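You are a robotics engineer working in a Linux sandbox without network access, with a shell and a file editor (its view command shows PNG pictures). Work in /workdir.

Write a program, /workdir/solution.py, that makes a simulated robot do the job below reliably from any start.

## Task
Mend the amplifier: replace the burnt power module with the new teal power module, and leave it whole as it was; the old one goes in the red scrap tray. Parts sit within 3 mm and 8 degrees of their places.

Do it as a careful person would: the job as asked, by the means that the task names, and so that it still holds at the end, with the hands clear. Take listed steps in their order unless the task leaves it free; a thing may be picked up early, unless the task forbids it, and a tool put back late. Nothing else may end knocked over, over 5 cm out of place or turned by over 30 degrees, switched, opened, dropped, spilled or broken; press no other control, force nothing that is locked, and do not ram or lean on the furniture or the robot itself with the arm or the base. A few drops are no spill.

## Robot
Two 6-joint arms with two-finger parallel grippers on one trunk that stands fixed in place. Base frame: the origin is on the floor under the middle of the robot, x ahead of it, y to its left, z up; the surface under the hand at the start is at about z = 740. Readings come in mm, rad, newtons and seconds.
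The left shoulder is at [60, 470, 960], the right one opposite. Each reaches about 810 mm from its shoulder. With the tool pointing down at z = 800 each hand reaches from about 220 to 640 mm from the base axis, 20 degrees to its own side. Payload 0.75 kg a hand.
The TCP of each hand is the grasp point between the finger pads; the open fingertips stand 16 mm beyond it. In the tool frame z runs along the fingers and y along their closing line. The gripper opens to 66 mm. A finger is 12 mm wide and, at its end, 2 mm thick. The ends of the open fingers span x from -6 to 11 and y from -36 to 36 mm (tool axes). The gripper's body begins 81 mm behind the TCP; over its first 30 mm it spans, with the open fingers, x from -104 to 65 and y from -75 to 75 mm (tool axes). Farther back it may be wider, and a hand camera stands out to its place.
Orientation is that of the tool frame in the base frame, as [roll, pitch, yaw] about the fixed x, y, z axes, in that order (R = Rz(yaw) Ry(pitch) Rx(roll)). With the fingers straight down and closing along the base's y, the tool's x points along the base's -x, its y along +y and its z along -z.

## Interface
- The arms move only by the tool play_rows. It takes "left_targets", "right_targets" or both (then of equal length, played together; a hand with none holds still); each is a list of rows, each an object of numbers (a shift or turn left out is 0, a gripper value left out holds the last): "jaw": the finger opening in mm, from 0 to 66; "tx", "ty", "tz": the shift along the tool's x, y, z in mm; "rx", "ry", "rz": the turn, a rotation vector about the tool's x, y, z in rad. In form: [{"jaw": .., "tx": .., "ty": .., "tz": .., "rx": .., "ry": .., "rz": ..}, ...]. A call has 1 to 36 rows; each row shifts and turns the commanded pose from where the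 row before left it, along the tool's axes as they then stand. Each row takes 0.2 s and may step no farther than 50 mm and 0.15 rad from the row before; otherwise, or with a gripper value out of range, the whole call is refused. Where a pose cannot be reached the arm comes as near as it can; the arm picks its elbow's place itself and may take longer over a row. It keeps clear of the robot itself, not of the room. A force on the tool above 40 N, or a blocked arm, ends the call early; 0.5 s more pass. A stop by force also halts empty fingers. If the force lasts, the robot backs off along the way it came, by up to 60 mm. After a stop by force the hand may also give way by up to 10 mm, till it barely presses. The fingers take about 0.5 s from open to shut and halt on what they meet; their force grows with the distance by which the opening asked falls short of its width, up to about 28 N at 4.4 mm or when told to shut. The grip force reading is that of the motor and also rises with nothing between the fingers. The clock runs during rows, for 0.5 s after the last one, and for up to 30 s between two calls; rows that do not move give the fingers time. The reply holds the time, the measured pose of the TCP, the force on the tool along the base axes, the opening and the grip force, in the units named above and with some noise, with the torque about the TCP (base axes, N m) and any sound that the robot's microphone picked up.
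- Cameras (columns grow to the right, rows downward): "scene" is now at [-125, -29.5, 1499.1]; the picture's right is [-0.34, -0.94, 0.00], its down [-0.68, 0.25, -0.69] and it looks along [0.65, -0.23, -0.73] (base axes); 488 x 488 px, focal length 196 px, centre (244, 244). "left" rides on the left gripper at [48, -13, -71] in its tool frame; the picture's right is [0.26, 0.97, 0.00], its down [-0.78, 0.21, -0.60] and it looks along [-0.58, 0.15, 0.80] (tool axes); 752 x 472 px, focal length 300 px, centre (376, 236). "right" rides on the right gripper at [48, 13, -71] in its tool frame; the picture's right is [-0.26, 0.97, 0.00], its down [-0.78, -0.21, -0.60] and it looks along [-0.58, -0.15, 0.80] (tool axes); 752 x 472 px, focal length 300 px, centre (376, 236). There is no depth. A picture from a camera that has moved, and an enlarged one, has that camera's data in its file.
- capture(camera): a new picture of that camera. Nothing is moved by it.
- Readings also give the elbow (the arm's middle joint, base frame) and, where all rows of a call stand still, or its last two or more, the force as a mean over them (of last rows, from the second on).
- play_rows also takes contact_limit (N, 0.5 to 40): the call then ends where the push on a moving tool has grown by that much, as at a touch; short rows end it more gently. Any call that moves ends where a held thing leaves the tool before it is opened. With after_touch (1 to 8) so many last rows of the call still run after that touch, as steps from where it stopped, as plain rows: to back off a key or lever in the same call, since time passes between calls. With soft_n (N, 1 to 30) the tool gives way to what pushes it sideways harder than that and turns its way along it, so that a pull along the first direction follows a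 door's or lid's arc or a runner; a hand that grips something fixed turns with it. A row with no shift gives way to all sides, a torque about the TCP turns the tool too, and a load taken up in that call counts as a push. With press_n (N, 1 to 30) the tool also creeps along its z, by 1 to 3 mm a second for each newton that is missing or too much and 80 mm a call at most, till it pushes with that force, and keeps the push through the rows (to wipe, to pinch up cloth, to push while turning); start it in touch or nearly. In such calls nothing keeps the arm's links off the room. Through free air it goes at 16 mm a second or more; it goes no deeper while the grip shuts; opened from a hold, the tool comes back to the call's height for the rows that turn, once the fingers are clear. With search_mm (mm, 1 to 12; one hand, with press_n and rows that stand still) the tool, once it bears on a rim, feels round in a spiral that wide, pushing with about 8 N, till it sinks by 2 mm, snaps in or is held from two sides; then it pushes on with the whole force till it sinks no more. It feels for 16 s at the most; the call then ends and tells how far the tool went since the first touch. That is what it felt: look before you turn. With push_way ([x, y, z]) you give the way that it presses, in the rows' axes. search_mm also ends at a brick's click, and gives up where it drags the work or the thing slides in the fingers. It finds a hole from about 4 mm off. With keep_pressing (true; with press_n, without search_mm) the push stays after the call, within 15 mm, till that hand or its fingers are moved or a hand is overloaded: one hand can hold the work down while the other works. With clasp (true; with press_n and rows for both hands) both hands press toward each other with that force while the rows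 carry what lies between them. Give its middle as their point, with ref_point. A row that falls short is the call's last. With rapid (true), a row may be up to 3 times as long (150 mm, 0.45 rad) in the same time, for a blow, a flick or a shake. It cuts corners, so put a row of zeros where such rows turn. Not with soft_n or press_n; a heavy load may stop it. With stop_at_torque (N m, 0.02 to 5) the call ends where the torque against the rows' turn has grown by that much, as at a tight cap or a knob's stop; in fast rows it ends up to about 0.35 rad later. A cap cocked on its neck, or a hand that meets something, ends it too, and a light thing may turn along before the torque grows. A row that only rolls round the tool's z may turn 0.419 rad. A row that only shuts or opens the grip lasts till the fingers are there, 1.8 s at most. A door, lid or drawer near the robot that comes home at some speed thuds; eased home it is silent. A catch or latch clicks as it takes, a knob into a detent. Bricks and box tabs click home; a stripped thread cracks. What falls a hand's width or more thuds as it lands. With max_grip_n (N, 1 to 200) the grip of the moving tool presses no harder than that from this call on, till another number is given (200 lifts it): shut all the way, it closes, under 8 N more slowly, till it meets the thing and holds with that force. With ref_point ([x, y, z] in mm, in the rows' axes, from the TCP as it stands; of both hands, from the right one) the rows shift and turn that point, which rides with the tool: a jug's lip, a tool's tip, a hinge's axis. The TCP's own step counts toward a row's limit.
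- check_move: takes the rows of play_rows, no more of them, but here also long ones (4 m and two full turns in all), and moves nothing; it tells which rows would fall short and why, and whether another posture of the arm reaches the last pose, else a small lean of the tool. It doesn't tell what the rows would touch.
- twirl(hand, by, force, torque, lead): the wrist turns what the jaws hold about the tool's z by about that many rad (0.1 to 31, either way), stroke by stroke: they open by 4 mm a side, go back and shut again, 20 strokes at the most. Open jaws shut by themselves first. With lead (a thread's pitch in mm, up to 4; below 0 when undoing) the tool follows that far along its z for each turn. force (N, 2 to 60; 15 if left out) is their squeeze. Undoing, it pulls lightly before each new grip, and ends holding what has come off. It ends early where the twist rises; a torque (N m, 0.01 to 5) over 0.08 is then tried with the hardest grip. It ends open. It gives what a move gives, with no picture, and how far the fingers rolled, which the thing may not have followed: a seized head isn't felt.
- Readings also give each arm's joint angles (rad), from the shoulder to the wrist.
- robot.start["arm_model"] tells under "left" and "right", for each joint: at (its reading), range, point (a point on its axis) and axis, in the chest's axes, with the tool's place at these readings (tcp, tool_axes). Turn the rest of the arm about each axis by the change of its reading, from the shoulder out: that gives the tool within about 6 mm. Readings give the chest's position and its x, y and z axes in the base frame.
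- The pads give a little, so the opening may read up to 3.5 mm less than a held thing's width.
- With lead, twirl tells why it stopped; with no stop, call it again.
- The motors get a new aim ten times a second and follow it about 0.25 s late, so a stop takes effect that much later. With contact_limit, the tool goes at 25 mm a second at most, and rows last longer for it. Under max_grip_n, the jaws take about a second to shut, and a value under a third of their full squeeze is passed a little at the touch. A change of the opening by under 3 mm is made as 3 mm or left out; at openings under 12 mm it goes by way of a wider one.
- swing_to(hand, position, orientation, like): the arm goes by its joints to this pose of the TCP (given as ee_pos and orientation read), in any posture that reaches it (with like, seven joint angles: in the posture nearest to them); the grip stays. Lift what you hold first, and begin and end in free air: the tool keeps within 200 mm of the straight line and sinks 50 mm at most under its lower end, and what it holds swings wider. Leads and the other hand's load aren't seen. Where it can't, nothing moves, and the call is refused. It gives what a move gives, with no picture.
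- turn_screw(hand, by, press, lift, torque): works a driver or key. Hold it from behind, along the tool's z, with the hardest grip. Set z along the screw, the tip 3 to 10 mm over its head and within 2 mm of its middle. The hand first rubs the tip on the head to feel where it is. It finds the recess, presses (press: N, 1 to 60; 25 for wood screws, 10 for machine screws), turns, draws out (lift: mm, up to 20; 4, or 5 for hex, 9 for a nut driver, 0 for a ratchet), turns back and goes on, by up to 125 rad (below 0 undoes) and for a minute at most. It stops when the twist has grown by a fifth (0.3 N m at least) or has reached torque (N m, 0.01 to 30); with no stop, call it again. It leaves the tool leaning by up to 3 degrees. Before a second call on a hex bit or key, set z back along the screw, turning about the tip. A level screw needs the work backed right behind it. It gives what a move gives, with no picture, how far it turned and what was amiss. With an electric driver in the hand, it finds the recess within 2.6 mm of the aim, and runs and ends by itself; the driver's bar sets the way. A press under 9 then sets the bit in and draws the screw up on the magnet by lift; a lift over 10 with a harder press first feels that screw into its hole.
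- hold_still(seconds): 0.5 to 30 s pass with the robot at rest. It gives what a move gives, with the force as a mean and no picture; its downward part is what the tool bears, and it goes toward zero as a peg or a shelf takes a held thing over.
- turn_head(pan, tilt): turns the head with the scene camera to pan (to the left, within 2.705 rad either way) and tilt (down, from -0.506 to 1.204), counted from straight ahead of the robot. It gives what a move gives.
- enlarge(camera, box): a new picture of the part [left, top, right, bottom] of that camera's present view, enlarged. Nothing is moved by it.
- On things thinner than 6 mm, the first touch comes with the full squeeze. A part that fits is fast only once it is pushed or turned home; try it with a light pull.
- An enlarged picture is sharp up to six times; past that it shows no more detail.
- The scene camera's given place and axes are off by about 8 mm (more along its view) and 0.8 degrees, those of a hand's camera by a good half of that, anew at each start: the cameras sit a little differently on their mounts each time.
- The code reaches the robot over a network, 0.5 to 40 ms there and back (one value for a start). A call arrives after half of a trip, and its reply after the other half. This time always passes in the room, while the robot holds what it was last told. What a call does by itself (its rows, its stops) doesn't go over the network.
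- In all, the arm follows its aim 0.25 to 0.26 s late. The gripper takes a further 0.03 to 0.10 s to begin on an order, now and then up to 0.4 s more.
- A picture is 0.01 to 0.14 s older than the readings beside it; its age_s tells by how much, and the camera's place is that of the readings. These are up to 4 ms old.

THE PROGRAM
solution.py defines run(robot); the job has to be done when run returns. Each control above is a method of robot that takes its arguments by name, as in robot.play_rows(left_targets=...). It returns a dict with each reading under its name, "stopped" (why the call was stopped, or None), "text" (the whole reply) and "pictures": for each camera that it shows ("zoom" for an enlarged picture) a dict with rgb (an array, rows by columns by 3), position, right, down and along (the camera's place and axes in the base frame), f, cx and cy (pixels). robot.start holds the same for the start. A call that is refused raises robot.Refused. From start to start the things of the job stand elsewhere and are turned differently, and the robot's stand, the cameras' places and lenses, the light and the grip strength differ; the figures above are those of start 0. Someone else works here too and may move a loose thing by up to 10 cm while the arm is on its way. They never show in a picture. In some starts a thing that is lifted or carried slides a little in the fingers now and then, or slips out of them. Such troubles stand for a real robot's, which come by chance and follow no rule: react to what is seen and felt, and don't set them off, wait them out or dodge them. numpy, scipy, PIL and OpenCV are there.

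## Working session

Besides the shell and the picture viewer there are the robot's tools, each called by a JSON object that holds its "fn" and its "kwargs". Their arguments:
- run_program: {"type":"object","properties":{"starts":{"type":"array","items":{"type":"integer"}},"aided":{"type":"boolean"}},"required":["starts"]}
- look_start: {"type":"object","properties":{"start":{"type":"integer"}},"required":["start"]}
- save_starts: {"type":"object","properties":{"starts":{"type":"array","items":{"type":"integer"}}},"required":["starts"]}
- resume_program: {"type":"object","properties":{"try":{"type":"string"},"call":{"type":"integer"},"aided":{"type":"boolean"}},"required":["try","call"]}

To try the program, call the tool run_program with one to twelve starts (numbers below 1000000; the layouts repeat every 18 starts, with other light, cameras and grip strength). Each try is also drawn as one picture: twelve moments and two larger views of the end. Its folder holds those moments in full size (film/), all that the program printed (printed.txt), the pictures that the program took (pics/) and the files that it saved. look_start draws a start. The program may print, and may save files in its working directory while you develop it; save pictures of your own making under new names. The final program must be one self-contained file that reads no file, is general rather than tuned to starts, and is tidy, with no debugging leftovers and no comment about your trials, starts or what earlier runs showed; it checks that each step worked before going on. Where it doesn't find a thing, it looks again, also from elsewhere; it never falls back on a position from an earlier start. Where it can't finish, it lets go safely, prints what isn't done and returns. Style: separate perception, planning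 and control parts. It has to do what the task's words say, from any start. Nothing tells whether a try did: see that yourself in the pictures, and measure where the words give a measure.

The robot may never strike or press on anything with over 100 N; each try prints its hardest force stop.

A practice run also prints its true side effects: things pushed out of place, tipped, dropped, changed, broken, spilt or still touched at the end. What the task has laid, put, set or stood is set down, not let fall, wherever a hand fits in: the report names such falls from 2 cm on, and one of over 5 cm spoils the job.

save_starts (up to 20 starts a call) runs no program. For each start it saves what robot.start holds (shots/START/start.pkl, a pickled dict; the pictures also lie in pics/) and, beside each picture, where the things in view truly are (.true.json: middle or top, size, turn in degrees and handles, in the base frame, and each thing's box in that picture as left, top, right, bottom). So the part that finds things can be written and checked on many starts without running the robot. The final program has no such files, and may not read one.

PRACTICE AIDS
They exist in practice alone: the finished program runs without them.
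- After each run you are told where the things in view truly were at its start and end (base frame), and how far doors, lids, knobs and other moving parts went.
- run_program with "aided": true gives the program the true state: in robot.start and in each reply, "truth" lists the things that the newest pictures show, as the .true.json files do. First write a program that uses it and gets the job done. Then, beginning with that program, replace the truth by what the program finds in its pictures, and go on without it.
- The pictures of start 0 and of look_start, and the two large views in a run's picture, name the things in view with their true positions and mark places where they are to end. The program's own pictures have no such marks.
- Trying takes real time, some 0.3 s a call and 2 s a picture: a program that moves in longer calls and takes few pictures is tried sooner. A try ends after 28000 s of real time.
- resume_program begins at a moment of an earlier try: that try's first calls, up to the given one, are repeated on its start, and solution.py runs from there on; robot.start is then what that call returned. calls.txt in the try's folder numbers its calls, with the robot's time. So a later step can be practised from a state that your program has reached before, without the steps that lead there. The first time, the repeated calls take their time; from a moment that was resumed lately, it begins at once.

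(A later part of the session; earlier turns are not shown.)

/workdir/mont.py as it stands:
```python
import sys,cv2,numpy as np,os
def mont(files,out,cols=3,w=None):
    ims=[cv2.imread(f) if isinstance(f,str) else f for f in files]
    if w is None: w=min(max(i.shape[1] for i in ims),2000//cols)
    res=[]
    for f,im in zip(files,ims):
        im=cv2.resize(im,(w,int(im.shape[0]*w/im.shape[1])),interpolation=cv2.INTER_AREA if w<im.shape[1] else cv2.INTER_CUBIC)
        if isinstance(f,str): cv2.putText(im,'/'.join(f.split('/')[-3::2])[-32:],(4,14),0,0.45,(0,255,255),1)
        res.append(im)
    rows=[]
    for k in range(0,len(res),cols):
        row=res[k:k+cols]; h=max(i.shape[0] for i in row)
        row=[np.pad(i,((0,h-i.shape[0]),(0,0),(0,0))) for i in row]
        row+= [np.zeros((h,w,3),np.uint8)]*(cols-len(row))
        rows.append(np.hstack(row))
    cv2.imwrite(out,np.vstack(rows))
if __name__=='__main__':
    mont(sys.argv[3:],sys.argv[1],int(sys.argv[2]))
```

{"fn": "run_program", "kwargs": {"starts": [0,3,4,9,12,16], "aided": true}}

```text
start 0: the program ran to its end; ended at 55 s after 63 calls; force stops 0; side effects: none; picture: runs/006_start0/film.png
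truly, at the start (base frame, mm): teal power module middle [321.0, -119.0, 750.0], turned 3.0 degrees; amplifier lid middle [455.0, -30.0, 810.0], turned -90.0 degrees; red scrap tray top [525.0, -300.0, 744.0], turned -90.0 degrees; amplifier middle [449.0, -30.0, 770.0], turned -90.0 degrees; module carrier middle [385.0, -245.0, 746.0], turned -90.0 degrees; red scrap tray middle [525.0, -300.0, 753.0], turned -90.0 degrees
truly, at the end (base frame, mm): teal power module middle [321.0, -119.0, 750.0], turned 3.0 degrees; amplifier lid middle [455.0, -30.0, 810.0], turned -90.0 degrees; red scrap tray top [525.0, -300.0, 744.0], turned -90.0 degrees; amplifier middle [449.0, -30.0, 770.0], turned -90.0 degrees; module carrier middle [385.0, -245.0, 746.0], turned -90.0 degrees; red scrap tray middle [525.0, -300.0, 753.0], turned -90.0 degrees; leaflet middle [775.0, -50.0, 873.0], turned -106.0 degrees
8.3, -6.7, 0.3] 66.0 0.1 None {}
go 5.3 [ 332.8 -426.1  885. ] [2.8 3.9 5. ] [ 0.72 -0.63 -0.09] [2.7, 0.9, 3.7] 66.0 0.0 None {}
jaw 6.0 [ 332.3 -427.   884.4] [2.3 3.  4.4] [ 0.78 -0.63 -0.2 ] [2.5, 1.3, 5.0] 66.0 0.0 None {}
jaw 7.0 [ 332.8 -427.4  884.1] [2.8 2.6 4.1] [ 0.61 -0.8  -0.09] [-0.5, -0.6, 4.6] 44.8 0.0 None {}
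jaw 8.0 [ 332.5 -427.4  884. ] [2.5 2.6 4. ] [ 0.61 -0.69 -0.09] [-1.6, 0.0, 1.7] 24.8 0.0 None {}
jaw 9.0 [ 332.1 -427.5  883.7] [2.1 2.5 3.7] [ 0.61 -0.57 -0.09] [-1.8, -0.1, 1.9] 10.0 0.1 None {}
jaw 10.2 [ 331.7 -428.1  883.6] [1.7 1.9 3.6] [ 0.43 -0.63 -0.09] [1.2, -0.3, 3.1] 66.0 0.1 None {}
go 12.0 [ 328.2 -303.3  931.6] [-1.8 -3.3  1.6] [ 0.34 -0.4  -0.52] [-8.6, -5.8, -2.9] 66.0 0.0 None {}
go 14.9 [346.4 -42.2 921.2] [ 1.4 -2.2  1.2] [ 0.03 -0.29 -0.15] [-9.9, -15.9, -4.0] 66.0 0.1 None {}
go 17.1 [365.  -60.8 892.1] [ 0.  -0.8  2.1] [-0.37 -0.67 -0.28] [-13.6, -15.1, -2.4] 66.0 0.0 None {}
go 20.5 [ 394.7 -109.1  906.4] [ -0.3   0.9 -13.6] [-1.2   1.07 -0.39] [12.1, 14.0, 0.0] 66.0 0.1 None {}
go 22.6 [395.4 -99.4 886.2] [0.4 0.6 6.2] [ 0.61 -0.29  0.01] [3.0, 3.3, 4.6] 66.0 0.1 None {}
go 26.0 [ 452.4 -161.2  907.8] [ -2.6  -1.2 -12.2] [-0.97  1.12 -0.08] [-4.8, -4.3, -5.2] 66.0 0.0 None {}
go 28.0 [ 454.4 -124.3  903. ] [-0.6 -4.3  3. ] [ 0.11 -0.09 -0.01] [-13.8, -12.4, -2.6] 66.0 0.0 None {}
go 30.0 [455.2 -93.3 892.8] [ 0.2 -3.3  2.8] [-0.   -0.09 -0.13] [-14.9, -15.5, -3.0] 66.0 0.1 None {}
go 31.8 [455.5 -73.1 882.8] [ 0.5 -3.1  2.8] [-0.   -0.09 -0.13] [-15.8, -16.2, -2.1] 66.0 0.0 None {}
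go 33.7 [454.5 -90.  872.9] [ -0.5   0.  -17.1] [-1.32  1.3  -0.08] [17.7, 17.4, -0.3] 66.0 0.0 None {}
go 35.7 [ 455.  -119.7  885. ] [  0.    0.3 -15. ] [-1.09  1.18 -0.14] [17.6, 14.7, 0.1] 66.0 0.0 None {}
go 37.7 [ 456.4 -119.1  870.1] [1.4 0.9 0.1] [-0.06  0.09 -0.07] [7.2, 6.8, 3.0] 66.0 0.0 None {}
go 39.9 [ 455.4 -121.5  902.1] [ 0.4 -1.5  2.1] [ 0.5  -0.09 -0.16] [-16.6, -15.7, -2.2] 66.0 0.1 None {}
go 42.8 [454.6 -91.4 885.1] [ -0.4  -1.4 -14.9] [-1.7   1.15 -0.18] [14.3, 12.1, -1.1] 66.0 0.1 None {}
go 45.2 [ 435.4 -120.6  887.7] [  0.4  -0.6 -12.3] [-0.86  1.31 -0.08] [12.8, 11.3, -0.7] 66.0 0.1 None {}
go 47.8 [ 473.6 -120.2  901. ] [-1.4 -0.2  1. ] [-0.17 -0.39 -0.01] [-18.3, -14.0, -3.3] 66.0 0.1 None {}
go 50.6 [ 495.2 -122.4  882. ] [  0.2  -2.4 -18. ] [-1.3   1.47 -0.63] [20.8, 16.8, 0.4] 66.0 0.1 None {}
go 53.6 [ 455.3 -121.3  884.9] [  0.3  -1.3 -15.1] [-1.2   1.29 -0.03] [16.7, 13.8, -0.9] 66.0 0.1 None {}

start 3: the program ran to its end; ended at 54 s after 63 calls; force stops 0; side effects: none; picture: runs/006_start3/film.png
truly, at the start (base frame, mm): teal power module middle [419.0, -162.0, 750.0], turned -146.0 degrees; amplifier lid middle [455.0, -30.0, 810.0], turned -90.0 degrees; red scrap tray top [525.0, -300.0, 744.0], turned -90.0 degrees; amplifier middle [449.0, -30.0, 770.0], turned -90.0 degrees; module carrier middle [385.0, -245.0, 746.0], turned -90.0 degrees; red scrap tray middle [525.0, -300.0, 753.0], turned -90.0 degrees; leaflet middle [750.0, -113.0, 873.0], turned -75.0 degrees
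truly, at the end (base frame, mm): teal power module middle [419.0, -162.0, 750.0], turned -146.0 degrees; amplifier lid middle [455.0, -30.0, 810.0], turned -90.0 degrees; red scrap tray top [525.0, -300.0, 744.0], turned -90.0 degrees; amplifier middle [449.0, -30.0, 770.0], turned -90.0 degrees; module carrier middle [385.0, -245.0, 746.0], turned -90.0 degrees; red scrap tray middle [525.0, -300.0, 753.0], turned -90.0 degrees; leaflet middle [750.0, -113.0, 873.0], turned -75.0 degrees
.8] 65.9 0.1 None {}
go 5.1 [ 331.  -426.5  879.7] [ 1.   3.5 -0.3] [0.09 0.69 0.32] [8.5, 2.6, -1.6] 65.9 0.0 None {}
jaw 5.8 [ 329.6 -427.3  878.9] [-0.4  2.7 -1.1] [0.09 0.8  0.21] [9.1, 2.0, -1.6] 65.9 0.0 None {}
jaw 6.8 [ 329.6 -427.8  878.8] [-0.4  2.2 -1.2] [0.49 0.92 0.32] [8.7, 1.9, -1.0] 45.0 0.0 None {}
jaw 7.8 [ 329.5 -427.8  878.8] [-0.5  2.2 -1.2] [ 0.49  0.92 -0.04] [6.5, 0.5, -2.9] 25.1 0.0 None {}
jaw 8.6 [ 329.6 -428.   878.8] [-0.4  2.  -1.2] [ 0.49  0.92 -0.04] [6.9, 0.9, -2.5] 10.1 0.0 None {}
jaw 10.0 [ 329.5 -428.   878.9] [-0.5  2.  -1.1] [ 0.61  0.92 -0.04] [7.5, 1.3, -2.6] 65.9 0.1 None {}
go 11.7 [ 327.9 -302.   931.3] [-2.1 -2.   1.3] [ 0.49 -0.44 -0.29] [-7.3, -5.2, -0.7] 65.9 0.0 None {}
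go 14.5 [346.4 -43.6 922.3] [ 1.4 -3.6  2.3] [ 0.09 -0.4  -0.02] [-9.1, -14.2, -2.3] 65.9 0.1 None {}
go 16.7 [364.5 -61.  893.5] [-0.5 -1.   3.5] [-0.2  -0.9  -0.27] [-12.0, -14.2, -2.1] 65.9 0.0 None {}
go 20.1 [ 394.3 -108.8  905.2] [ -0.7   1.2 -14.8] [-1.36  1.32 -0.27] [12.2, 13.4, -0.8] 65.9 0.0 None {}
go 22.1 [397.7 -99.4 886.8] [2.7 0.6 6.8] [ 0.6  -0.37 -0.22] [1.4, 1.9, 4.7] 65.9 0.1 None {}
go 25.5 [ 452.7 -162.2  905.7] [ -2.3  -2.2 -14.3] [-1.2   1.13 -0.31] [-2.3, -1.9, -5.5] 65.9 0.0 None {}
go 27.5 [ 455.7 -122.7  903.7] [ 0.7 -2.7  3.7] [ 0.06 -0.32  0.1 ] [-13.8, -12.1, -1.8] 65.9 0.0 None {}
go 29.5 [456.4 -92.7 893.4] [ 1.4 -2.7  3.4] [ 0.06 -0.21  0.1 ] [-14.0, -14.2, -2.4] 65.9 0.1 None {}
go 31.3 [456.7 -72.2 883.8] [ 1.7 -2.2  3.8] [ 0.06 -0.21 -0.01] [-15.7, -15.5, -1.8] 65.9 0.0 None {}
go 33.1 [453.8 -89.9 870.8] [ -1.2   0.1 -19.2] [-1.38  1.35  0.09] [16.1, 16.4, -0.8] 65.9 0.1 None {}
go 35.1 [ 454.3 -120.5  883.2] [ -0.7  -0.5 -16.8] [-1.26  1.35 -0.03] [15.0, 14.2, -1.7] 65.9 0.0 None {}
go 37.1 [ 454.9 -120.6  867.7] [-0.1 -0.6 -2.3] [-0.4   0.21 -0.01] [6.5, 6.6, 1.6] 65.9 0.0 None {}
go 39.3 [ 455.4 -121.4  902. ] [ 0.4 -1.4  2. ] [ 0.62 -0.2   0.04] [-14.2, -14.1, -1.6] 65.9 0.0 None {}
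go 42.1 [453.5 -92.1 882.1] [ -1.5  -2.1 -17.9] [-1.7   1.15 -0.01] [14.2, 13.8, -1.7] 65.9 0.0 None {}
go 44.5 [ 435.4 -121.2  885. ] [  0.4  -1.2 -15. ] [-0.91  1.37 -0.31] [12.1, 13.1, -1.9] 65.9 0.0 None {}
go 47.2 [ 475.3 -119.7  903. ] [0.3 0.3 3. ] [-0.23 -0.68 -0.18] [-18.8, -14.1, -3.8] 65.9 0.1 None {}
go 50.0 [ 494.6 -122.5  880.1] [ -0.4  -2.5 -19.9] [-1.29  1.81 -0.62] [20.1, 16.9, -0.7] 65.9 0.0 None {}
go 52.8 [ 456.  -122.7  883.3] [  1.   -2.7 -16.7] [-1.38  1.58  0.31] [16.7, 12.8, -1.4] 65.9 0.0 None {}

start 4: the program ran to its end; ended at 55 s after 63 calls; force stops 0; side effects: none; picture: runs/006_start4/film.png
truly, at the start (base frame, mm): teal power module middle [288.0, -157.0, 750.0], turned 135.0 degrees; amplifier lid middle [405.0, -30.0, 810.0], turned -90.0 degrees; red scrap tray top [475.0, -300.0, 744.0], turned -90.0 degrees; amplifier middle [399.0, -30.0, 770.0], turned -90.0 degrees; module carrier middle [335.0, -245.0, 746.0], turned -90.0 degrees; red scrap tray middle [475.0, -300.0, 753.0], turned -90.0 degrees; leaflet middle [685.0, -87.0, 873.0], turned -94.0 degrees
truly, at the end (base frame, mm): teal power module middle [288.0, -157.0, 750.0], turned 135.0 degrees; amplifier lid middle [405.0, -30.0, 810.0], turned -90.0 degrees; red scrap tray top [475.0, -300.0, 744.0], turned -90.0 degrees; amplifier middle [399.0, -30.0, 770.0], turned -90.0 degrees; module carrier middle [335.0, -245.0, 746.0], turned -90.0 degrees; red scrap tray middle [475.0, -300.0, 753.0], turned -90.0 degrees; leaflet middle [685.0, -87.0, 873.0], turned -94.0 degrees
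7.7, 1.8] 66.0 0.0 None {}
go 5.3 [ 332.4 -428.   884.7] [2.4 2.  4.7] [ 0.32 -0.69 -0.09] [0.8, 0.3, 4.5] 66.0 0.1 None {}
jaw 6.0 [ 332.5 -428.8  884. ] [2.5 1.2 4. ] [ 0.32 -0.69 -0.09] [0.6, 0.0, 5.2] 66.0 0.0 None {}
jaw 7.0 [ 332.  -428.8  882.8] [2.  1.2 2.8] [ 0.32 -0.4  -0.09] [-1.9, 0.2, 3.5] 44.9 0.1 None {}
jaw 8.0 [ 332.  -428.8  882.3] [2.  1.2 2.3] [ 0.49 -0.52 -0.09] [3.2, 1.7, 4.1] 25.1 0.1 None {}
jaw 9.0 [ 331.7 -428.8  882. ] [1.7 1.2 2. ] [ 0.49 -0.52 -0.09] [-3.5, -0.7, 2.5] 9.9 0.2 None {}
jaw 10.2 [ 331.6 -429.1  881.9] [1.6 0.9 1.9] [ 0.38 -0.4   0.02] [-4.1, -0.5, 0.5] 66.0 0.0 None {}
go 12.2 [ 329.6 -301.5  931.5] [-0.4 -1.5  1.5] [ 0.12 -0.39 -0.52] [-6.9, -5.2, -0.8] 66.0 0.0 None {}
go 14.9 [296.8 -44.2 921.6] [ 1.8 -4.2  1.6] [-0.03 -0.29  0.09] [-6.5, -12.8, -1.2] 66.0 0.1 None {}
go 17.1 [315.1 -60.6 892.5] [ 0.1 -0.6  2.5] [-0.09 -0.91 -0.07] [-8.3, -11.7, -1.5] 66.0 0.0 None {}
go 20.6 [ 344.3 -108.5  907. ] [ -0.7   1.5 -13. ] [-1.48  1.19 -0.21] [8.6, 13.2, -1.1] 66.0 0.0 None {}
go 22.6 [ 345.5 -100.9  886. ] [ 0.5 -0.9  6. ] [ 0.36 -0.04 -0.22] [-3.3, -4.7, 2.0] 66.0 0.2 None {}
go 26.1 [ 403.  -162.1  905. ] [ -2.   -2.1 -15. ] [-1.37  1.18 -0.31] [-0.6, -0.5, -6.8] 66.0 0.0 None {}
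go 28.1 [ 406.6 -123.3  900.8] [ 1.6 -3.3  0.8] [-0.   -0.21 -0.01] [-9.9, -10.7, -2.1] 66.0 0.0 None {}
go 30.1 [406.8 -94.2 891.4] [ 1.8 -4.2  1.4] [-0.11 -0.21 -0.13] [-9.9, -11.6, -1.2] 66.0 0.0 None {}
go 31.9 [407.  -75.5 881.7] [ 2.  -5.5  1.7] [-0.11 -0.21 -0.13] [-11.0, -13.0, -0.6] 66.0 0.0 None {}
go 33.8 [405.4 -91.4 872.1] [  0.4  -1.4 -17.9] [-1.6   1.18 -0.14] [11.8, 14.0, -2.1] 66.0 0.1 None {}
go 35.8 [ 406.6 -121.2  884.8] [  1.6  -1.2 -15.2] [-1.37  1.12 -0.2 ] [11.5, 11.8, -1.6] 66.0 0.2 None {}
go 37.9 [ 407.7 -120.3  872. ] [ 2.7 -0.3  2. ] [-0.11 -0.09 -0.18] [2.7, 3.3, 4.1] 66.0 0.1 None {}
go 40.1 [ 406.  -122.2  902. ] [ 1.  -2.2  2. ] [ 0.33 -0.09 -0.27] [-9.9, -12.0, -1.7] 66.0 0.2 None {}
go 42.9 [404.6 -92.5 883.6] [ -0.4  -2.5 -16.4] [-1.82  1.26 -0.1 ] [10.2, 10.6, -2.0] 66.0 0.0 None {}
go 45.4 [ 386.  -121.3  887.5] [  1.   -1.3 -12.5] [-1.03  0.79 -0.19] [9.2, 10.1, -2.0] 66.0 0.0 None {}
go 48.0 [ 424.7 -121.4  901.9] [-0.3 -1.4  1.9] [-0.12 -0.39 -0.3 ] [-12.9, -10.1, -1.5] 66.0 0.1 None {}
go 50.8 [ 445.9 -122.3  881.7] [  0.9  -2.3 -18.3] [-1.3   1.48 -0.8 ] [14.1, 13.4, -0.8] 66.0 0.1 None {}
go 53.8 [ 407.7 -121.6  884.1] [  2.7  -1.6 -15.9] [-1.49  1.3  -0.14] [12.6, 10.8, -2.0] 66.0 0.2 None {}

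start 9: the program ran to its end; ended at 54 s after 63 calls; force stops 0; side effects: none; picture: runs/006_start9/film.png
truly, at the start (base frame, mm): teal power module middle [314.0, -347.0, 750.0], turned 61.0 degrees; amplifier lid middle [355.0, -30.0, 810.0], turned -90.0 degrees; red scrap tray top [425.0, -300.0, 744.0], turned -90.0 degrees; amplifier middle [349.0, -30.0, 770.0], turned -90.0 degrees; red scrap tray middle [425.0, -300.0, 753.0], turned -90.0 degrees; module carrier middle [285.0, -245.0, 746.0], turned -90.0 degrees; leaflet middle [611.0, 26.0, 873.0], turned -106.0 degrees
truly, at the end (base frame, mm): teal power module middle [314.0, -347.0, 750.0], turned 61.0 degrees; amplifier lid middle [355.0, -30.0, 810.0], turned -90.0 degrees; red scrap tray top [425.0, -300.0, 744.0], turned -90.0 degrees; amplifier middle [349.0, -30.0, 770.0], turned -90.0 degrees; module carrier middle [285.0, -245.0, 746.0], turned -90.0 degrees; red scrap tray middle [425.0, -300.0, 753.0], turned -90.0 degrees; leaflet middle [611.0, 26.0, 873.0], turned -106.0 degrees
32] [7.1, -6.2, 0.8] 66.0 0.1 None {}
go 5.1 [ 333.  -428.   886.1] [3.  2.  6.1] [ 0.09 -0.57  0.09] [0.3, 0.5, 5.2] 66.0 0.0 None {}
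jaw 5.8 [ 332.7 -428.2  885.3] [2.7 1.8 5.3] [ 0.09 -0.57  0.09] [0.9, 1.2, 4.9] 66.0 0.1 None {}
jaw 6.8 [ 332.5 -427.9  884.4] [2.5 2.1 4.4] [ 0.49 -0.69  0.21] [1.7, 1.7, 4.2] 44.9 0.1 None {}
jaw 7.8 [ 331.5 -428.7  883.1] [1.5 1.3 3.1] [ 0.32 -0.69  0.27] [3.4, 0.3, 3.1] 25.1 0.0 None {}
jaw 8.8 [ 331.  -428.7  882.8] [1.  1.3 2.8] [ 0.32 -0.63 -0.09] [-4.6, -1.4, 1.2] 9.9 0.1 None {}
jaw 9.9 [ 331.  -428.8  882.7] [1.  1.2 2.7] [ 0.09 -0.63 -0.21] [-0.5, -0.5, 3.3] 66.0 0.0 None {}
go 11.7 [ 329.6 -302.5  931.8] [-0.4 -2.5  1.8] [-0.04 -0.35 -0.52] [-8.9, -5.3, -2.3] 66.0 0.0 None {}
go 14.4 [245.8 -43.5 919.5] [ 0.8 -3.5 -0.5] [-0.38 -0.4   0.2 ] [-4.9, -12.9, -1.7] 66.0 0.1 None {}
go 16.6 [264.4 -61.3 889.9] [-0.6 -1.3 -0.1] [-0.42 -1.19  0.02] [-7.9, -11.4, -0.5] 66.0 0.1 None {}
go 20.0 [ 294.2 -109.9  907.3] [ -0.8   0.1 -12.7] [-1.93  0.51 -0.2 ] [8.5, 11.8, -1.7] 66.0 0.0 None {}
go 21.9 [ 295.7 -102.9  882.4] [ 0.7 -2.9  2.4] [ 0.16 -0.25 -0.1 ] [-3.1, -5.6, 2.2] 66.0 0.0 None {}
go 25.4 [ 353.2 -163.2  903.6] [ -1.8  -3.2 -16.4] [-1.83  0.84  0.03] [-0.2, 1.2, -6.8] 66.0 0.0 None {}
go 27.3 [ 355.5 -124.3  901.3] [ 0.5 -4.3  1.3] [-0.11 -0.61  0.1 ] [-8.2, -9.8, -2.0] 66.0 0.0 None {}
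go 29.3 [356.1 -94.5 892. ] [ 1.1 -4.5  2. ] [-0.11 -0.61  0.1 ] [-8.1, -11.6, -0.6] 66.0 0.1 None {}
go 31.1 [355.9 -74.4 881.5] [ 0.9 -4.4  1.5] [-0.11 -0.61  0.1 ] [-8.7, -12.0, -1.8] 66.0 0.2 None {}
go 32.9 [355.6 -91.3 874.2] [  0.6  -1.3 -15.8] [-1.72  0.72 -0.02] [10.6, 13.3, -2.2] 66.0 0.0 None {}
go 34.9 [ 355.4 -121.3  887. ] [  0.4  -1.3 -13. ] [-1.49  0.61 -0.02] [9.6, 11.8, -2.0] 66.0 0.1 None {}
go 36.9 [ 358.  -118.5  876.3] [3.  1.5 6.3] [ 0.17 -0.89 -0.01] [1.3, 2.5, 4.7] 66.0 0.0 None {}
go 39.1 [ 356.  -122.6  900. ] [ 1.  -2.6  0. ] [ 0.1  -0.59  0.03] [-8.8, -11.9, -0.9] 66.0 0.1 None {}
go 42.0 [355.  -90.4 884.8] [  0.   -0.4 -15.2] [-1.99  0.7   0.16] [9.6, 11.9, -2.0] 66.0 0.0 None {}
go 44.3 [ 337.4 -120.7  888.1] [  2.4  -0.7 -11.9] [-1.32  0.51  0.1 ] [7.2, 9.6, -3.6] 66.0 0.1 None {}
go 46.9 [ 374.8 -122.4  900.7] [-0.2 -2.4  0.7] [-0.63 -0.91  0.11] [-10.9, -10.0, -0.5] 66.0 0.0 None {}
go 49.9 [ 395.7 -122.1  884.4] [  0.7  -2.1 -15.6] [-1.84  1.03 -0.35] [12.7, 13.1, -1.7] 66.0 0.0 None {}
go 52.8 [ 354.8 -121.7  886.4] [ -0.2  -1.7 -13.6] [-1.49  0.72  0.27] [10.1, 11.3, -2.6] 66.0 0.0 None {}

start 12: the program ran to its end; ended at 55 s after 63 calls; force stops 0; side effects: none; picture: runs/006_start12/film.png
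truly, at the start (base frame, mm): teal power module middle [289.0, -129.0, 750.0], turned 25.0 degrees; amplifier lid middle [405.0, -30.0, 810.0], turned -90.0 degrees; red scrap tray top [475.0, -300.0, 744.0], turned -90.0 degrees; amplifier middle [399.0, -30.0, 770.0], turned -90.0 degrees; module carrier middle [335.0, -245.0, 746.0], turned -90.0 degrees; leaflet middle [651.0, -80.0, 873.0], turned -93.0 degrees; red scrap tray middle [475.0, -300.0, 753.0], turned -90.0 degrees
truly, at the end (base frame, mm): teal power module middle [289.0, -129.0, 750.0], turned 25.0 degrees; amplifier lid middle [405.0, -30.0, 810.0], turned -90.0 degrees; red scrap tray top [475.0, -300.0, 744.0], turned -90.0 degrees; amplifier middle [399.0, -30.0, 770.0], turned -90.0 degrees; module carrier middle [335.0, -245.0, 746.0], turned -90.0 degrees; red scrap tray middle [475.0, -300.0, 753.0], turned -90.0 degrees; leaflet middle [651.0, -80.0, 873.0], turned -93.0 degrees
.8, -7.4, 2.6] 65.9 0.0 None {}
go 6.0 [ 333.2 -426.1  885.4] [3.2 3.9 5.4] [ 0.32 -0.63  0.09] [0.9, 1.5, 4.2] 65.9 0.1 None {}
jaw 6.7 [ 333.2 -426.4  885. ] [3.2 3.6 5. ] [ 0.49 -0.63  0.21] [0.6, 1.5, 5.8] 65.9 0.0 None {}
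jaw 7.7 [ 333.2 -427.   884.7] [3.2 3.  4.7] [ 0.49 -0.52  0.09] [-1.0, 1.1, 2.3] 45.0 0.1 None {}
jaw 8.7 [ 333.6 -427.6  884.2] [3.6 2.4 4.2] [ 0.38 -0.69  0.21] [2.2, -0.2, 4.1] 25.0 0.0 None {}
jaw 9.7 [ 333.3 -427.3  884. ] [3.3 2.7 4. ] [ 0.72 -0.57  0.21] [2.4, 0.9, 2.2] 9.9 0.1 None {}
jaw 11.1 [ 332.5 -427.2  883.3] [2.5 2.8 3.3] [ 0.78 -0.52 -0.09] [-2.9, 1.0, 2.4] 65.9 0.1 None {}
go 12.8 [ 329.2 -302.5  931.5] [-0.8 -2.5  1.5] [ 0.28 -0.3  -0.57] [-8.0, -5.2, -3.0] 65.9 0.1 None {}
go 15.5 [297.  -44.7 921.6] [ 2.  -4.7  1.6] [ 0.09 -0.4  -0.03] [-5.9, -11.8, -2.8] 65.9 0.1 None {}
go 17.8 [315.7 -60.8 892.2] [ 0.7 -0.8  2.2] [-0.2  -0.68 -0.15] [-9.6, -12.2, -0.8] 65.9 0.0 None {}
go 21.2 [ 344.1 -109.2  909.8] [ -0.9   0.8 -10.2] [-1.44  1.16 -0.33] [9.3, 12.2, -1.3] 65.9 0.2 None {}
go 23.3 [ 345.7 -101.3  883.3] [ 0.7 -1.3  3.3] [ 0.16  0.16 -0.1 ] [-3.5, -5.4, 1.6] 65.9 0.1 None {}
go 26.7 [ 402.  -161.5  906.1] [ -3.   -1.5 -13.9] [-1.49  0.89 -0.08] [-1.0, 0.0, -5.2] 65.9 0.1 None {}
go 28.7 [ 404.8 -122.8  899.8] [-0.2 -2.8 -0.2] [-0.23 -0.38  0.1 ] [-9.3, -10.7, -2.5] 65.9 0.0 None {}
go 30.7 [406.2 -93.4 890.2] [ 1.2 -3.4  0.2] [-0.   -0.21 -0.01] [-11.0, -12.1, -1.4] 65.9 0.0 None {}
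go 32.5 [406.4 -72.9 879.9] [ 1.4 -2.9 -0.1] [-0.   -0.21 -0.01] [-10.3, -12.4, -1.3] 65.9 0.1 None {}
go 34.3 [405.  -89.8 874.2] [  0.    0.2 -15.8] [-1.37  1.12 -0.14] [11.5, 13.9, -0.4] 65.9 0.0 None {}
go 36.3 [ 405.7 -119.3  886.6] [  0.7   0.7 -13.4] [-1.2   1.01 -0.14] [10.5, 11.8, -1.1] 65.9 0.1 None {}
go 38.3 [ 406.7 -118.8  872.5] [1.7 1.2 2.5] [ 0.11 -0.21 -0.13] [2.6, 3.9, 2.7] 65.9 0.0 None {}
go 40.5 [ 405.8 -121.4  901.4] [ 0.8 -1.4  1.4] [ 0.5  -0.09 -0.1 ] [-11.5, -12.2, -1.9] 65.9 0.0 None {}
go 43.3 [404.6 -91.  885.4] [ -0.4  -1.  -14.6] [-1.7   1.09 -0.14] [10.8, 11.0, -1.5] 65.9 0.1 None {}
go 45.8 [ 387.1 -121.4  888.7] [  2.1  -1.4 -11.3] [-0.8   0.68 -0.02] [9.5, 10.6, -2.6] 65.9 0.0 None {}
go 48.4 [ 423.5 -120.9  901.5] [-1.5 -0.9  1.5] [ 0.11 -0.51 -0.01] [-12.6, -10.4, -2.4] 65.9 0.0 None {}
go 51.2 [ 445.8 -122.7  885.4] [  0.8  -2.7 -14.6] [-1.16  1.22 -0.4 ] [14.7, 12.9, 0.3] 65.9 0.0 None {}
go 54.0 [ 405.9 -122.   887.9] [  0.9  -2.  -12.1] [-1.32  1.29  0.2 ] [12.1, 11.5, -0.9] 65.9 0.1 None {}

start 16: the program ran to its end; ended at 55 s after 63 calls; force stops 0; side effects: none; picture: runs/006_start16/film.png
truly, at the start (base frame, mm): teal power module middle [456.0, -140.0, 750.0], turned -131.0 degrees; amplifier lid middle [355.0, -30.0, 810.0], turned -90.0 degrees; red scrap tray top [425.0, -300.0, 744.0], turned -90.0 degrees; red scrap tray middle [425.0, -300.0, 753.0], turned -90.0 degrees; amplifier middle [349.0, -30.0, 770.0], turned -90.0 degrees; module carrier middle [285.0, -245.0, 746.0], turned -90.0 degrees; leaflet middle [665.0, -119.0, 873.0], turned -102.0 degrees
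truly, at the end (base frame, mm): teal power module middle [456.0, -140.0, 750.0], turned -131.0 degrees; amplifier lid middle [355.0, -30.0, 810.0], turned -90.0 degrees; red scrap tray top [425.0, -300.0, 744.0], turned -90.0 degrees; amplifier middle [349.0, -30.0, 770.0], turned -90.0 degrees; module carrier middle [285.0, -245.0, 746.0], turned -90.0 degrees; red scrap tray middle [425.0, -300.0, 753.0], turned -90.0 degrees; leaflet middle [665.0, -119.0, 873.0], turned -102.0 degrees
0.09] [8.5, -6.2, 3.6] 66.0 0.1 None {}
go 4.7 [ 329.1 -426.5  879.5] [-0.9  3.5 -0.5] [0.09 0.69 0.21] [10.0, 2.2, -2.0] 66.0 0.0 None {}
jaw 5.5 [ 328.7 -426.9  879.1] [-1.3  3.1 -0.9] [0.09 0.69 0.21] [9.5, 2.6, -2.3] 66.0 0.0 None {}
jaw 6.5 [ 328.6 -428.   879.1] [-1.4  2.  -0.9] [0.21 0.29 0.21] [8.4, 1.6, -2.9] 45.0 0.0 None {}
jaw 7.6 [ 328.7 -428.4  879.2] [-1.3  1.6 -0.8] [0.09 0.29 0.32] [5.7, -0.1, -3.0] 25.0 0.1 None {}
jaw 8.6 [ 328.6 -427.9  879.3] [-1.4  2.1 -0.7] [0.21 0.29 0.21] [6.6, 0.8, -2.6] 10.0 0.0 None {}
jaw 9.8 [ 328.6 -427.7  879. ] [-1.4  2.3 -1. ] [0.21 0.29 0.21] [6.5, 1.7, -2.8] 65.8 0.1 None {}
go 11.6 [ 330.3 -301.3  931. ] [ 0.3 -1.3  1. ] [ 0.11 -0.6  -0.52] [-6.5, -4.8, -1.4] 65.8 0.1 None {}
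go 14.3 [247.  -44.8 918.1] [ 2.  -4.8 -1.9] [-0.26 -0.69  0.2 ] [-4.6, -10.1, -1.5] 65.8 0.0 None {}
go 16.7 [265.2 -61.  890.4] [ 0.2 -1.   0.4] [-0.31 -1.08  0.1 ] [-7.2, -9.4, -0.8] 65.8 0.1 None {}
go 20.3 [ 294.1 -110.2  908.5] [ -0.9  -0.2 -11.5] [-1.68  0.59 -0.21] [6.8, 11.5, -1.6] 65.8 0.2 None {}
go 22.4 [ 294.1 -103.6  882. ] [-0.9 -3.6  2. ] [-0.21 -0.2  -0.1 ] [-5.1, -9.0, 0.7] 65.8 0.0 None {}
go 25.9 [ 352.6 -161.8  906.4] [ -2.4  -1.8 -13.6] [-1.89  0.78 -0.02] [0.1, 1.2, -7.0] 65.8 0.1 None {}
go 27.9 [ 356.4 -123.3  901.3] [ 1.4 -3.3  1.3] [-0.52 -0.38  0.1 ] [-7.2, -8.7, 0.1] 65.8 0.0 None {}
go 30.0 [357.1 -93.8 891.3] [ 2.1 -3.8  1.3] [-0.4  -0.49  0.1 ] [-7.6, -10.3, -1.1] 65.8 0.1 None {}
go 32.0 [356.1 -73.6 880.8] [ 1.1 -3.6  0.8] [-0.52 -0.49  0.11] [-5.5, -7.6, 1.3] 65.8 0.0 None {}
go 33.9 [353.8 -91.  874.4] [ -1.2  -1.  -15.6] [-1.72  0.61  0.09] [8.3, 11.8, -2.1] 65.8 0.1 None {}
go 36.0 [ 354.8 -121.8  886.9] [ -0.2  -1.8 -13.1] [-1.6   0.49  0.1 ] [9.5, 11.5, -1.7] 65.8 0.2 None {}
go 38.1 [ 356.7 -119.8  874.9] [1.7 0.2 4.9] [ 0.12 -0.78  0.1 ] [-0.2, 2.0, 3.7] 65.8 0.1 None {}
go 40.3 [ 356.3 -122.2  901.3] [ 1.3 -2.2  1.3] [ 0.22 -0.59 -0.08] [-7.7, -11.3, -1.2] 65.8 0.0 None {}
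go 43.3 [353.9 -92.3 886.1] [ -1.1  -2.3 -13.9] [-1.71  0.48 -0.06] [7.9, 10.8, -2.5] 65.8 0.2 None {}
go 45.7 [ 336.9 -121.   889.8] [  1.9  -1.  -10.2] [-1.09  0.51 -0.02] [8.2, 9.2, -3.5] 65.8 0.1 None {}
go 48.4 [ 373.9 -121.8  902.6] [-1.1 -1.8  2.6] [-0.11 -0.79  0.22] [-9.9, -9.0, -0.7] 65.8 0.0 None {}
go 51.2 [ 395.9 -122.4  885.8] [  0.9  -2.4 -14.2] [-1.63  0.89 -0.4 ] [11.5, 10.4, -2.2] 65.8 0.1 None {}
go 54.1 [ 357.6 -122.6  886.3] [  2.6  -2.6 -13.7] [-1.72  0.61  0.09] [10.1, 11.1, -1.4] 65.8 0.1 None {}
```

```bash
cd /workdir; python3 mont.py tmp/m.png 4 runs/006_start{0,3,16}/p00[1-4]_right_f.png; python3 -c "
import cv2,numpy as np
im=cv2.imread('runs/006_start0/p001_right_f.png'); im=(255*(im/255.)**0.5).astype('u1')
cv2.imwrite('tmp/m2.png',cv2.resize(im[100:472,0:752],None,fx=2,fy=2,interpolation=cv2.INTER_CUBIC))"
```

```text
(no output)
```

View /workdir/tmp/m.png

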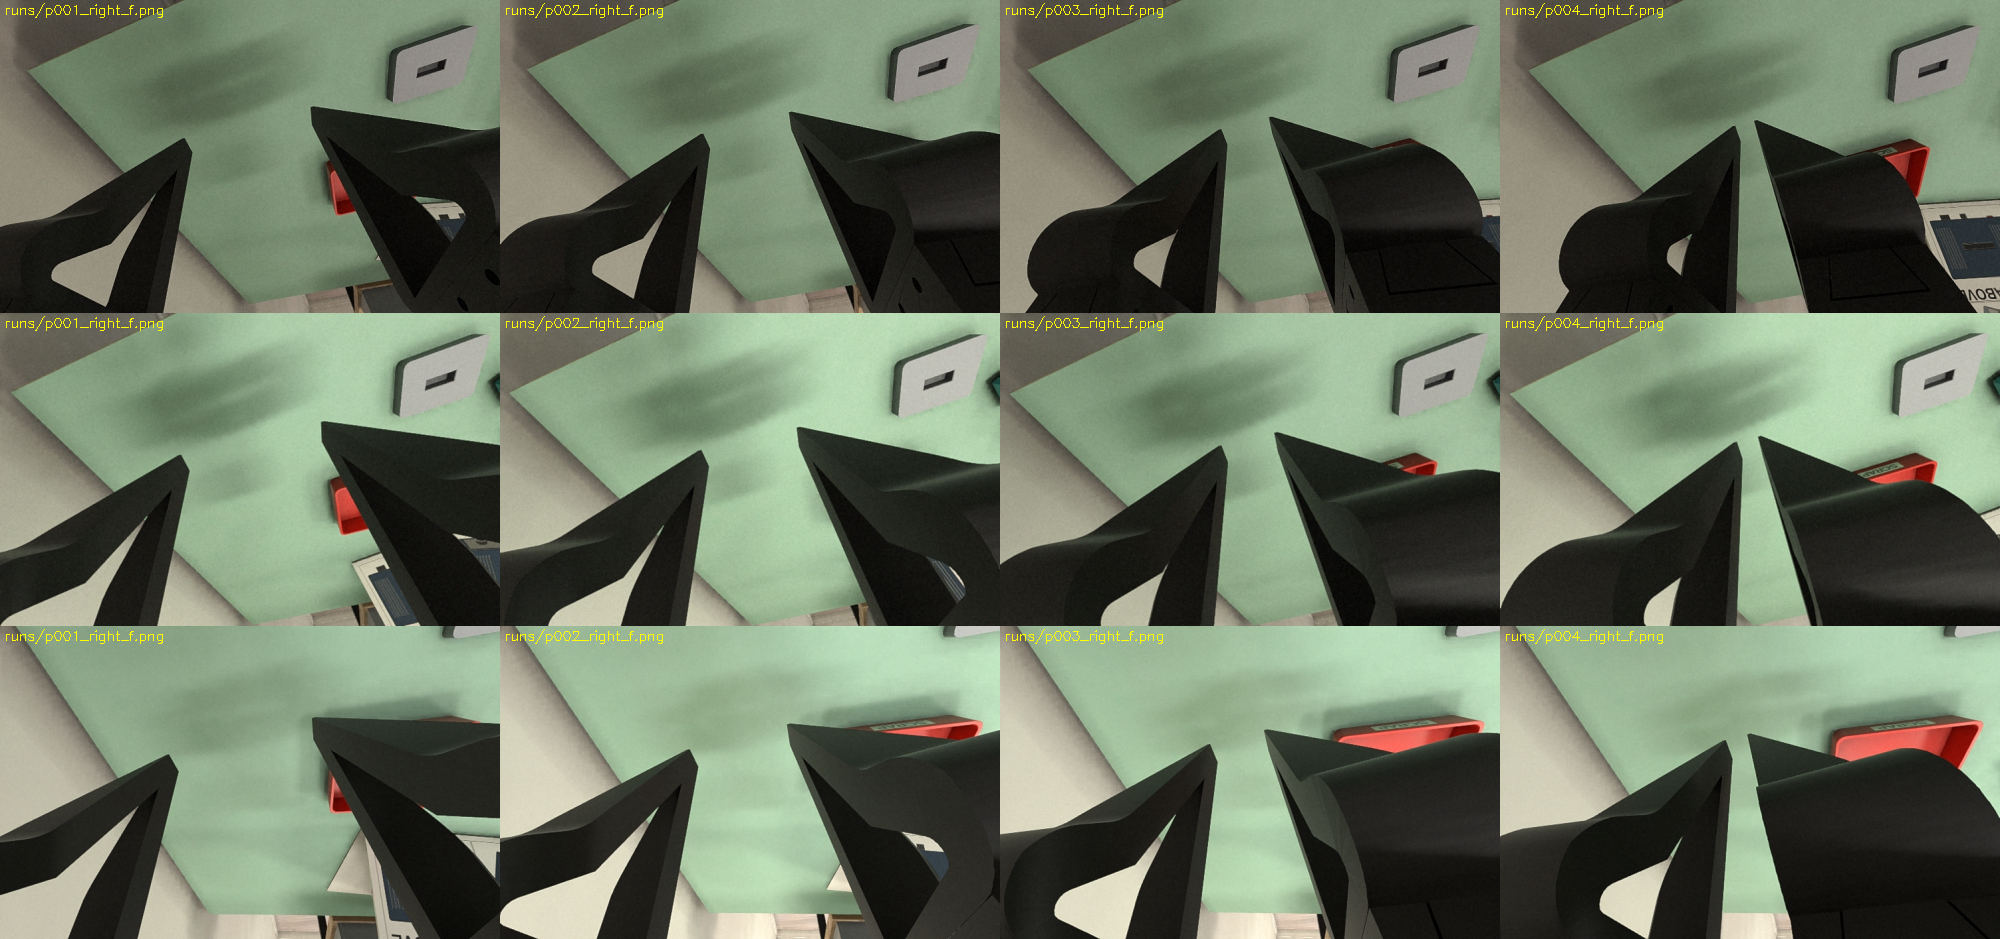

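View /workdir/tmp/m2.png

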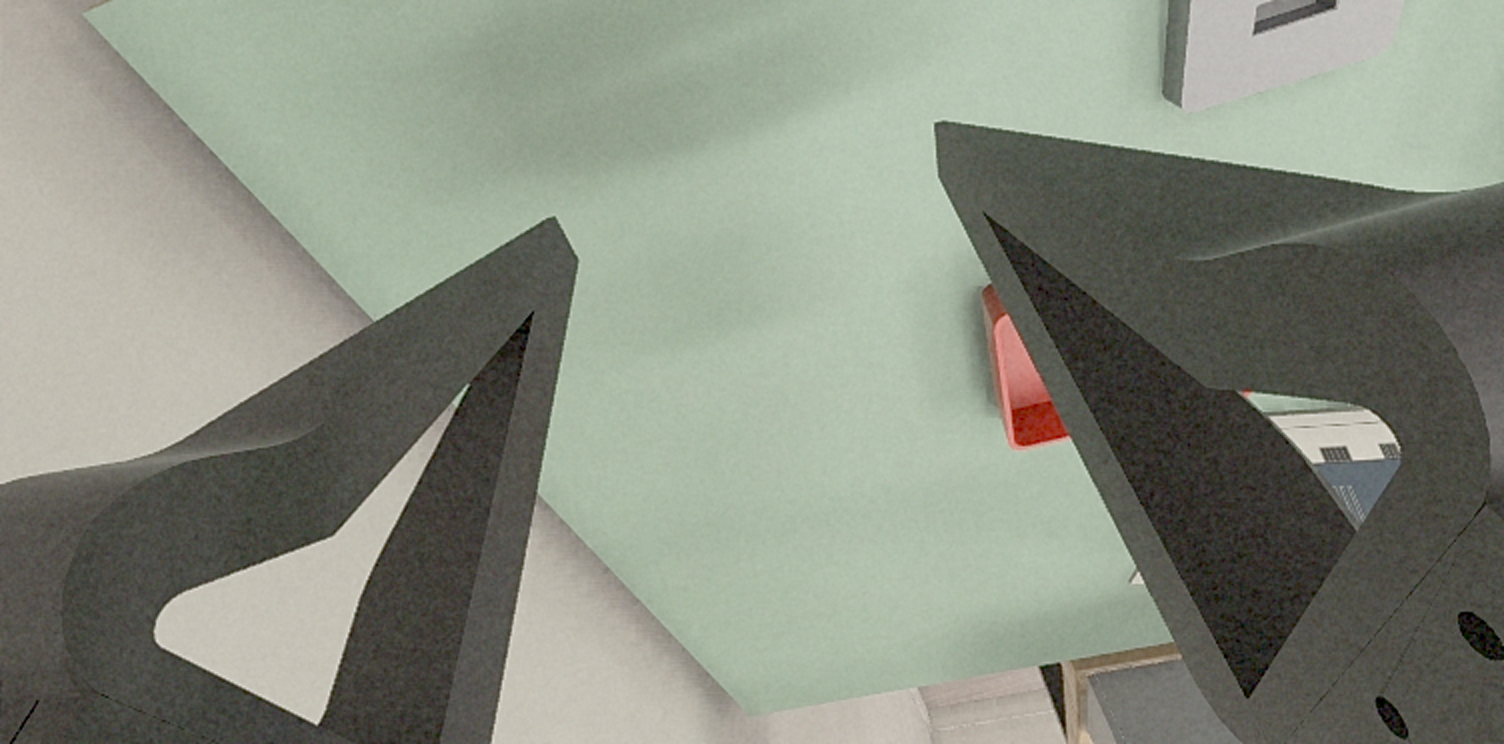

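```bash
cd /workdir; cat > dev/fing.py <<'EOF'
import numpy as np, cv2, pickle, glob
from scipy.optimize import least_squares
from scipy.spatial.transform import Rotation as Ro
from scipy.ndimage import map_coordinates
np.set_printoptions(precision=2,suppress=True,linewidth=200)
R0=np.array([[-0.256,0.967,0],[-0.776,-0.2055,-0.597],[-0.577,-0.153,0.802]]).T
u,_,vt=np.linalg.svd(R0); R0=u@vt
t0=np.array([48,12.8,-70.9])
def proj(P,c):
    R=Ro.from_rotvec(np.radians(c[3:])).as_matrix()@R0
    d=(P-(t0+c[:3]))@R
    return np.stack([376+300.3*d[...,0]/d[...,2],236+300.3*d[...,1]/d[...,2]],-1)
def sub(g,a,b,s0,s1):
    a=np.array(a,float);b=np.array(b,float);L=np.linalg.norm(b-a);t=(b-a)/L;n=np.array([-t[1],t[0]])
    ss=np.arange(s0,min(s1,L-3),2.)
    out=[]
    for s in ss:
        k=np.arange(-4,4.01,.5); P=a+s*t+k[:,None]*n
        v=map_coordinates(g,[P[:,1]-.5,P[:,0]-.5],order=1)
        if abs(v[0]-v[-1])<40: continue
        w=(v-v[0])/(v[-1]-v[0]); out.append(a+s*t+n*(4-np.trapezoid(w,k)))
    return np.array(out)
data=[]
dirs=sorted(glob.glob('runs/006_start*'))
for si,d in enumerate(dirs):
    for f in sorted(glob.glob(d+'/p00*_f.pkl')):
        p=pickle.load(open(f,'rb')); j=p['read']['right_gripper_width']
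        g=p['rgb'].astype(float).mean(2); m=(cv2.GaussianBlur(p['rgb'].max(2),(3,3),0)<65).astype('u1')
        m=cv2.morphologyEx(m,cv2.MORPH_OPEN,np.ones((2,2)))
        n,lab,st,_=cv2.connectedComponentsWithStats(m)
        big=[i for i in range(1,n) if st[i,4]>15000]; big.sort(key=lambda i:st[i,0])
        if len(big)!=2: print('skip',f); continue
        for k,i in enumerate(big):
            c=max(cv2.findContours((lab==i).astype('u1'),cv2.RETR_EXTERNAL,cv2.CHAIN_APPROX_NONE)[0],key=len)
            ap=cv2.approxPolyDP(c,1.6,True)[:,0]+.5
            sc=ap[:,1]+(-0.2 if k==0 else 1.0)*ap[:,0]
            t=int(np.argmin(sc)); N=len(ap)
            o=1 if k==0 else -1   # contour runs anticlockwise
            tip=ap[t]; outer=ap[(t+o)%N]
            if np.linalg.norm(outer-tip)<12: outer=ap[(t+2*o)%N]
            b=ap[(t-o)%N]; cpt=ap[(t-2*o)%N]
            data.append((si,j,k,0,sub(g,tip,outer,8,90)))
            if 14<np.linalg.norm(b-tip)<40:
                data.append((si,j,k,1,sub(g,tip,b,4,40))); data.append((si,j,k,2,sub(g,b,cpt,6,200)))
data=[d for d in data if len(d[4])>2]
print(len(data))
# per finger: tip near-x, tip far-x, tip z, pad y, tip thickness, outer line x,y at z=-20, inner line x at z=-30, y at z=-30
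def lines(q,k,j):
    s=-1 if k==0 else 1
    xn,xf,z,y,th,ox,oy,ix,iy=q[k*9:k*9+9]
    P=np.array([[[xn,y+th,z],[ox,oy,-20]],[[xn,y,z],[xf,y,z]],[[xf,y,z],[ix,iy,-30]]],float)
    P[...,1]=s*(P[...,1]+j/2); return P
def res(x):
    q=x[:18]; C=x[18:].reshape(-1,6); r=[]
    for si,j,k,l,pts in data:
        a,b=proj(lines(q,k,j)[l],C[si]); t=(b-a)/np.linalg.norm(b-a)
        r.append((pts-a)@np.array([-t[1],t[0]])/0.5)
    r.append((C/np.array([4,4,5,.4,.4,.4])).ravel())
    r.append([(q[3]-q[12])/.05,(q[3]+q[12])/3,(q[4]-2)/.3,(q[13]-2)/.3,(q[2]-16)/.1,(q[11]-16)/.1])
    return np.concatenate(r)
x0=np.r_[[6,-6,16,0,2,12,12,-15,0]*2,np.zeros(6*len(dirs))]
s=least_squares(res,x0,loss='soft_l1',f_scale=3); s=least_squares(res,s.x,loss='cauchy')
print(s.x[:18].reshape(2,9)); print(dirs); print(s.x[18:].reshape(-1,6))
r=res(s.x)*.5; i=0
for si,j,k,l,pts in data:
    e=r[i:i+len(pts)]; i+=len(pts)
    if si<2: print(si,j,k,l,len(pts),e.mean().round(2),e.std().round(2),end=' | ')
cov=np.linalg.inv(s.jac.T@s.jac); print(np.sqrt(np.diag(cov))[:30])
EOF
python3 dev/fing.py
```

```text
95
[[  5.72  -3.68  15.97   0.01   2.56  13.6   17.34 -20.47   4.87]
 [  6.49  -3.51  16.03   0.01   1.25  13.57  17.39 -24.     5.24]]
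['runs/006_start0', 'runs/006_start12', 'runs/006_start16', 'runs/006_start3', 'runs/006_start4', 'runs/006_start9']
[[ 3.15  0.43 -4.07 -0.76 -0.24 -0.2 ]
 [-0.31  2.82 -0.97  0.03 -0.15 -0.06]
 [-8.15  1.93  3.65 -0.3   0.31 -0.09]
 [-0.97 -1.22  5.02 -0.25  0.64 -0.42]
 [ 3.13  1.68 -6.02 -0.23  0.07  0.02]
 [-1.18 -2.16 -2.13  0.12 -0.2   0.71]]
0 66.0 0 0 4 -0.55 0.12 | 0 66.0 0 1 10 -0.1 0.2 | 0 66.0 0 2 97 -0.23 0.29 | 0 66.0 1 0 41 0.19 0.19 | 0 66.0 1 1 11 0.19 0.19 | 0 66.0 1 2 24 0.01 0.17 | 0 44.8 0 0 41 0.17 0.22 | 0 44.8 0 1 10 0.13 0.2 | 0 44.8 0 2 68 0.12 0.16 | 0 44.8 1 0 41 0.02 0.14 | 0 44.8 1 1 10 -0.11 0.23 | 0 44.8 1 2 97 -0.05 0.17 | 0 24.8 0 0 39 0.1 0.23 | 0 24.8 0 1 10 0.22 0.16 | 0 24.8 0 2 97 0.21 0.24 | 0 24.8 1 0 41 -0.12 0.19 | 0 24.8 1 1 9 -0.55 0.55 | 0 24.8 1 2 97 -0.07 0.45 | 0 10.0 0 0 41 0.01 0.18 | 0 10.0 0 1 9 0.07 0.18 | 0 10.0 0 2 97 -0.05 0.16 | 0 10.0 1 0 41 0.13 0.17 | 1 65.9 0 0 24 0.01 0.37 | 1 65.9 0 1 9 0.14 0.16 | 1 65.9 0 2 97 0.07 0.25 | 1 65.9 1 0 41 -0.05 0.17 | 1 65.9 1 1 12 -0.33 0.1 | 1 65.9 1 2 7 -0.32 0.16 | 1 45.0 0 0 41 -0.26 0.35 | 1 45.0 0 1 10 0.04 0.11 | 1 45.0 0 2 97 -0.05 0.21 | 1 45.0 1 0 41 -0.02 0.16 | 1 45.0 1 1 13 -0.07 0.24 | 1 45.0 1 2 97 0.15 0.17 | 1 25.0 0 0 40 -0.09 0.26 | 1 25.0 0 1 11 0.03 0.15 | 1 25.0 0 2 97 -0.11 0.16 | 1 25.0 1 0 41 -0.02 0.18 | 1 9.9 0 0 41 0.12 0.13 | 1 9.9 1 0 41 -0.09 0.18 | [2.39 2.38 0.11 0.04 0.4  2.37 0.37 2.36 0.12 2.38 2.38 0.11 0.04 0.19 2.36 0.19 2.38 0.13 2.36 0.27 0.28 0.14 0.25 0.08 2.36 0.25 0.27 0.14 0.25 0.08]
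```

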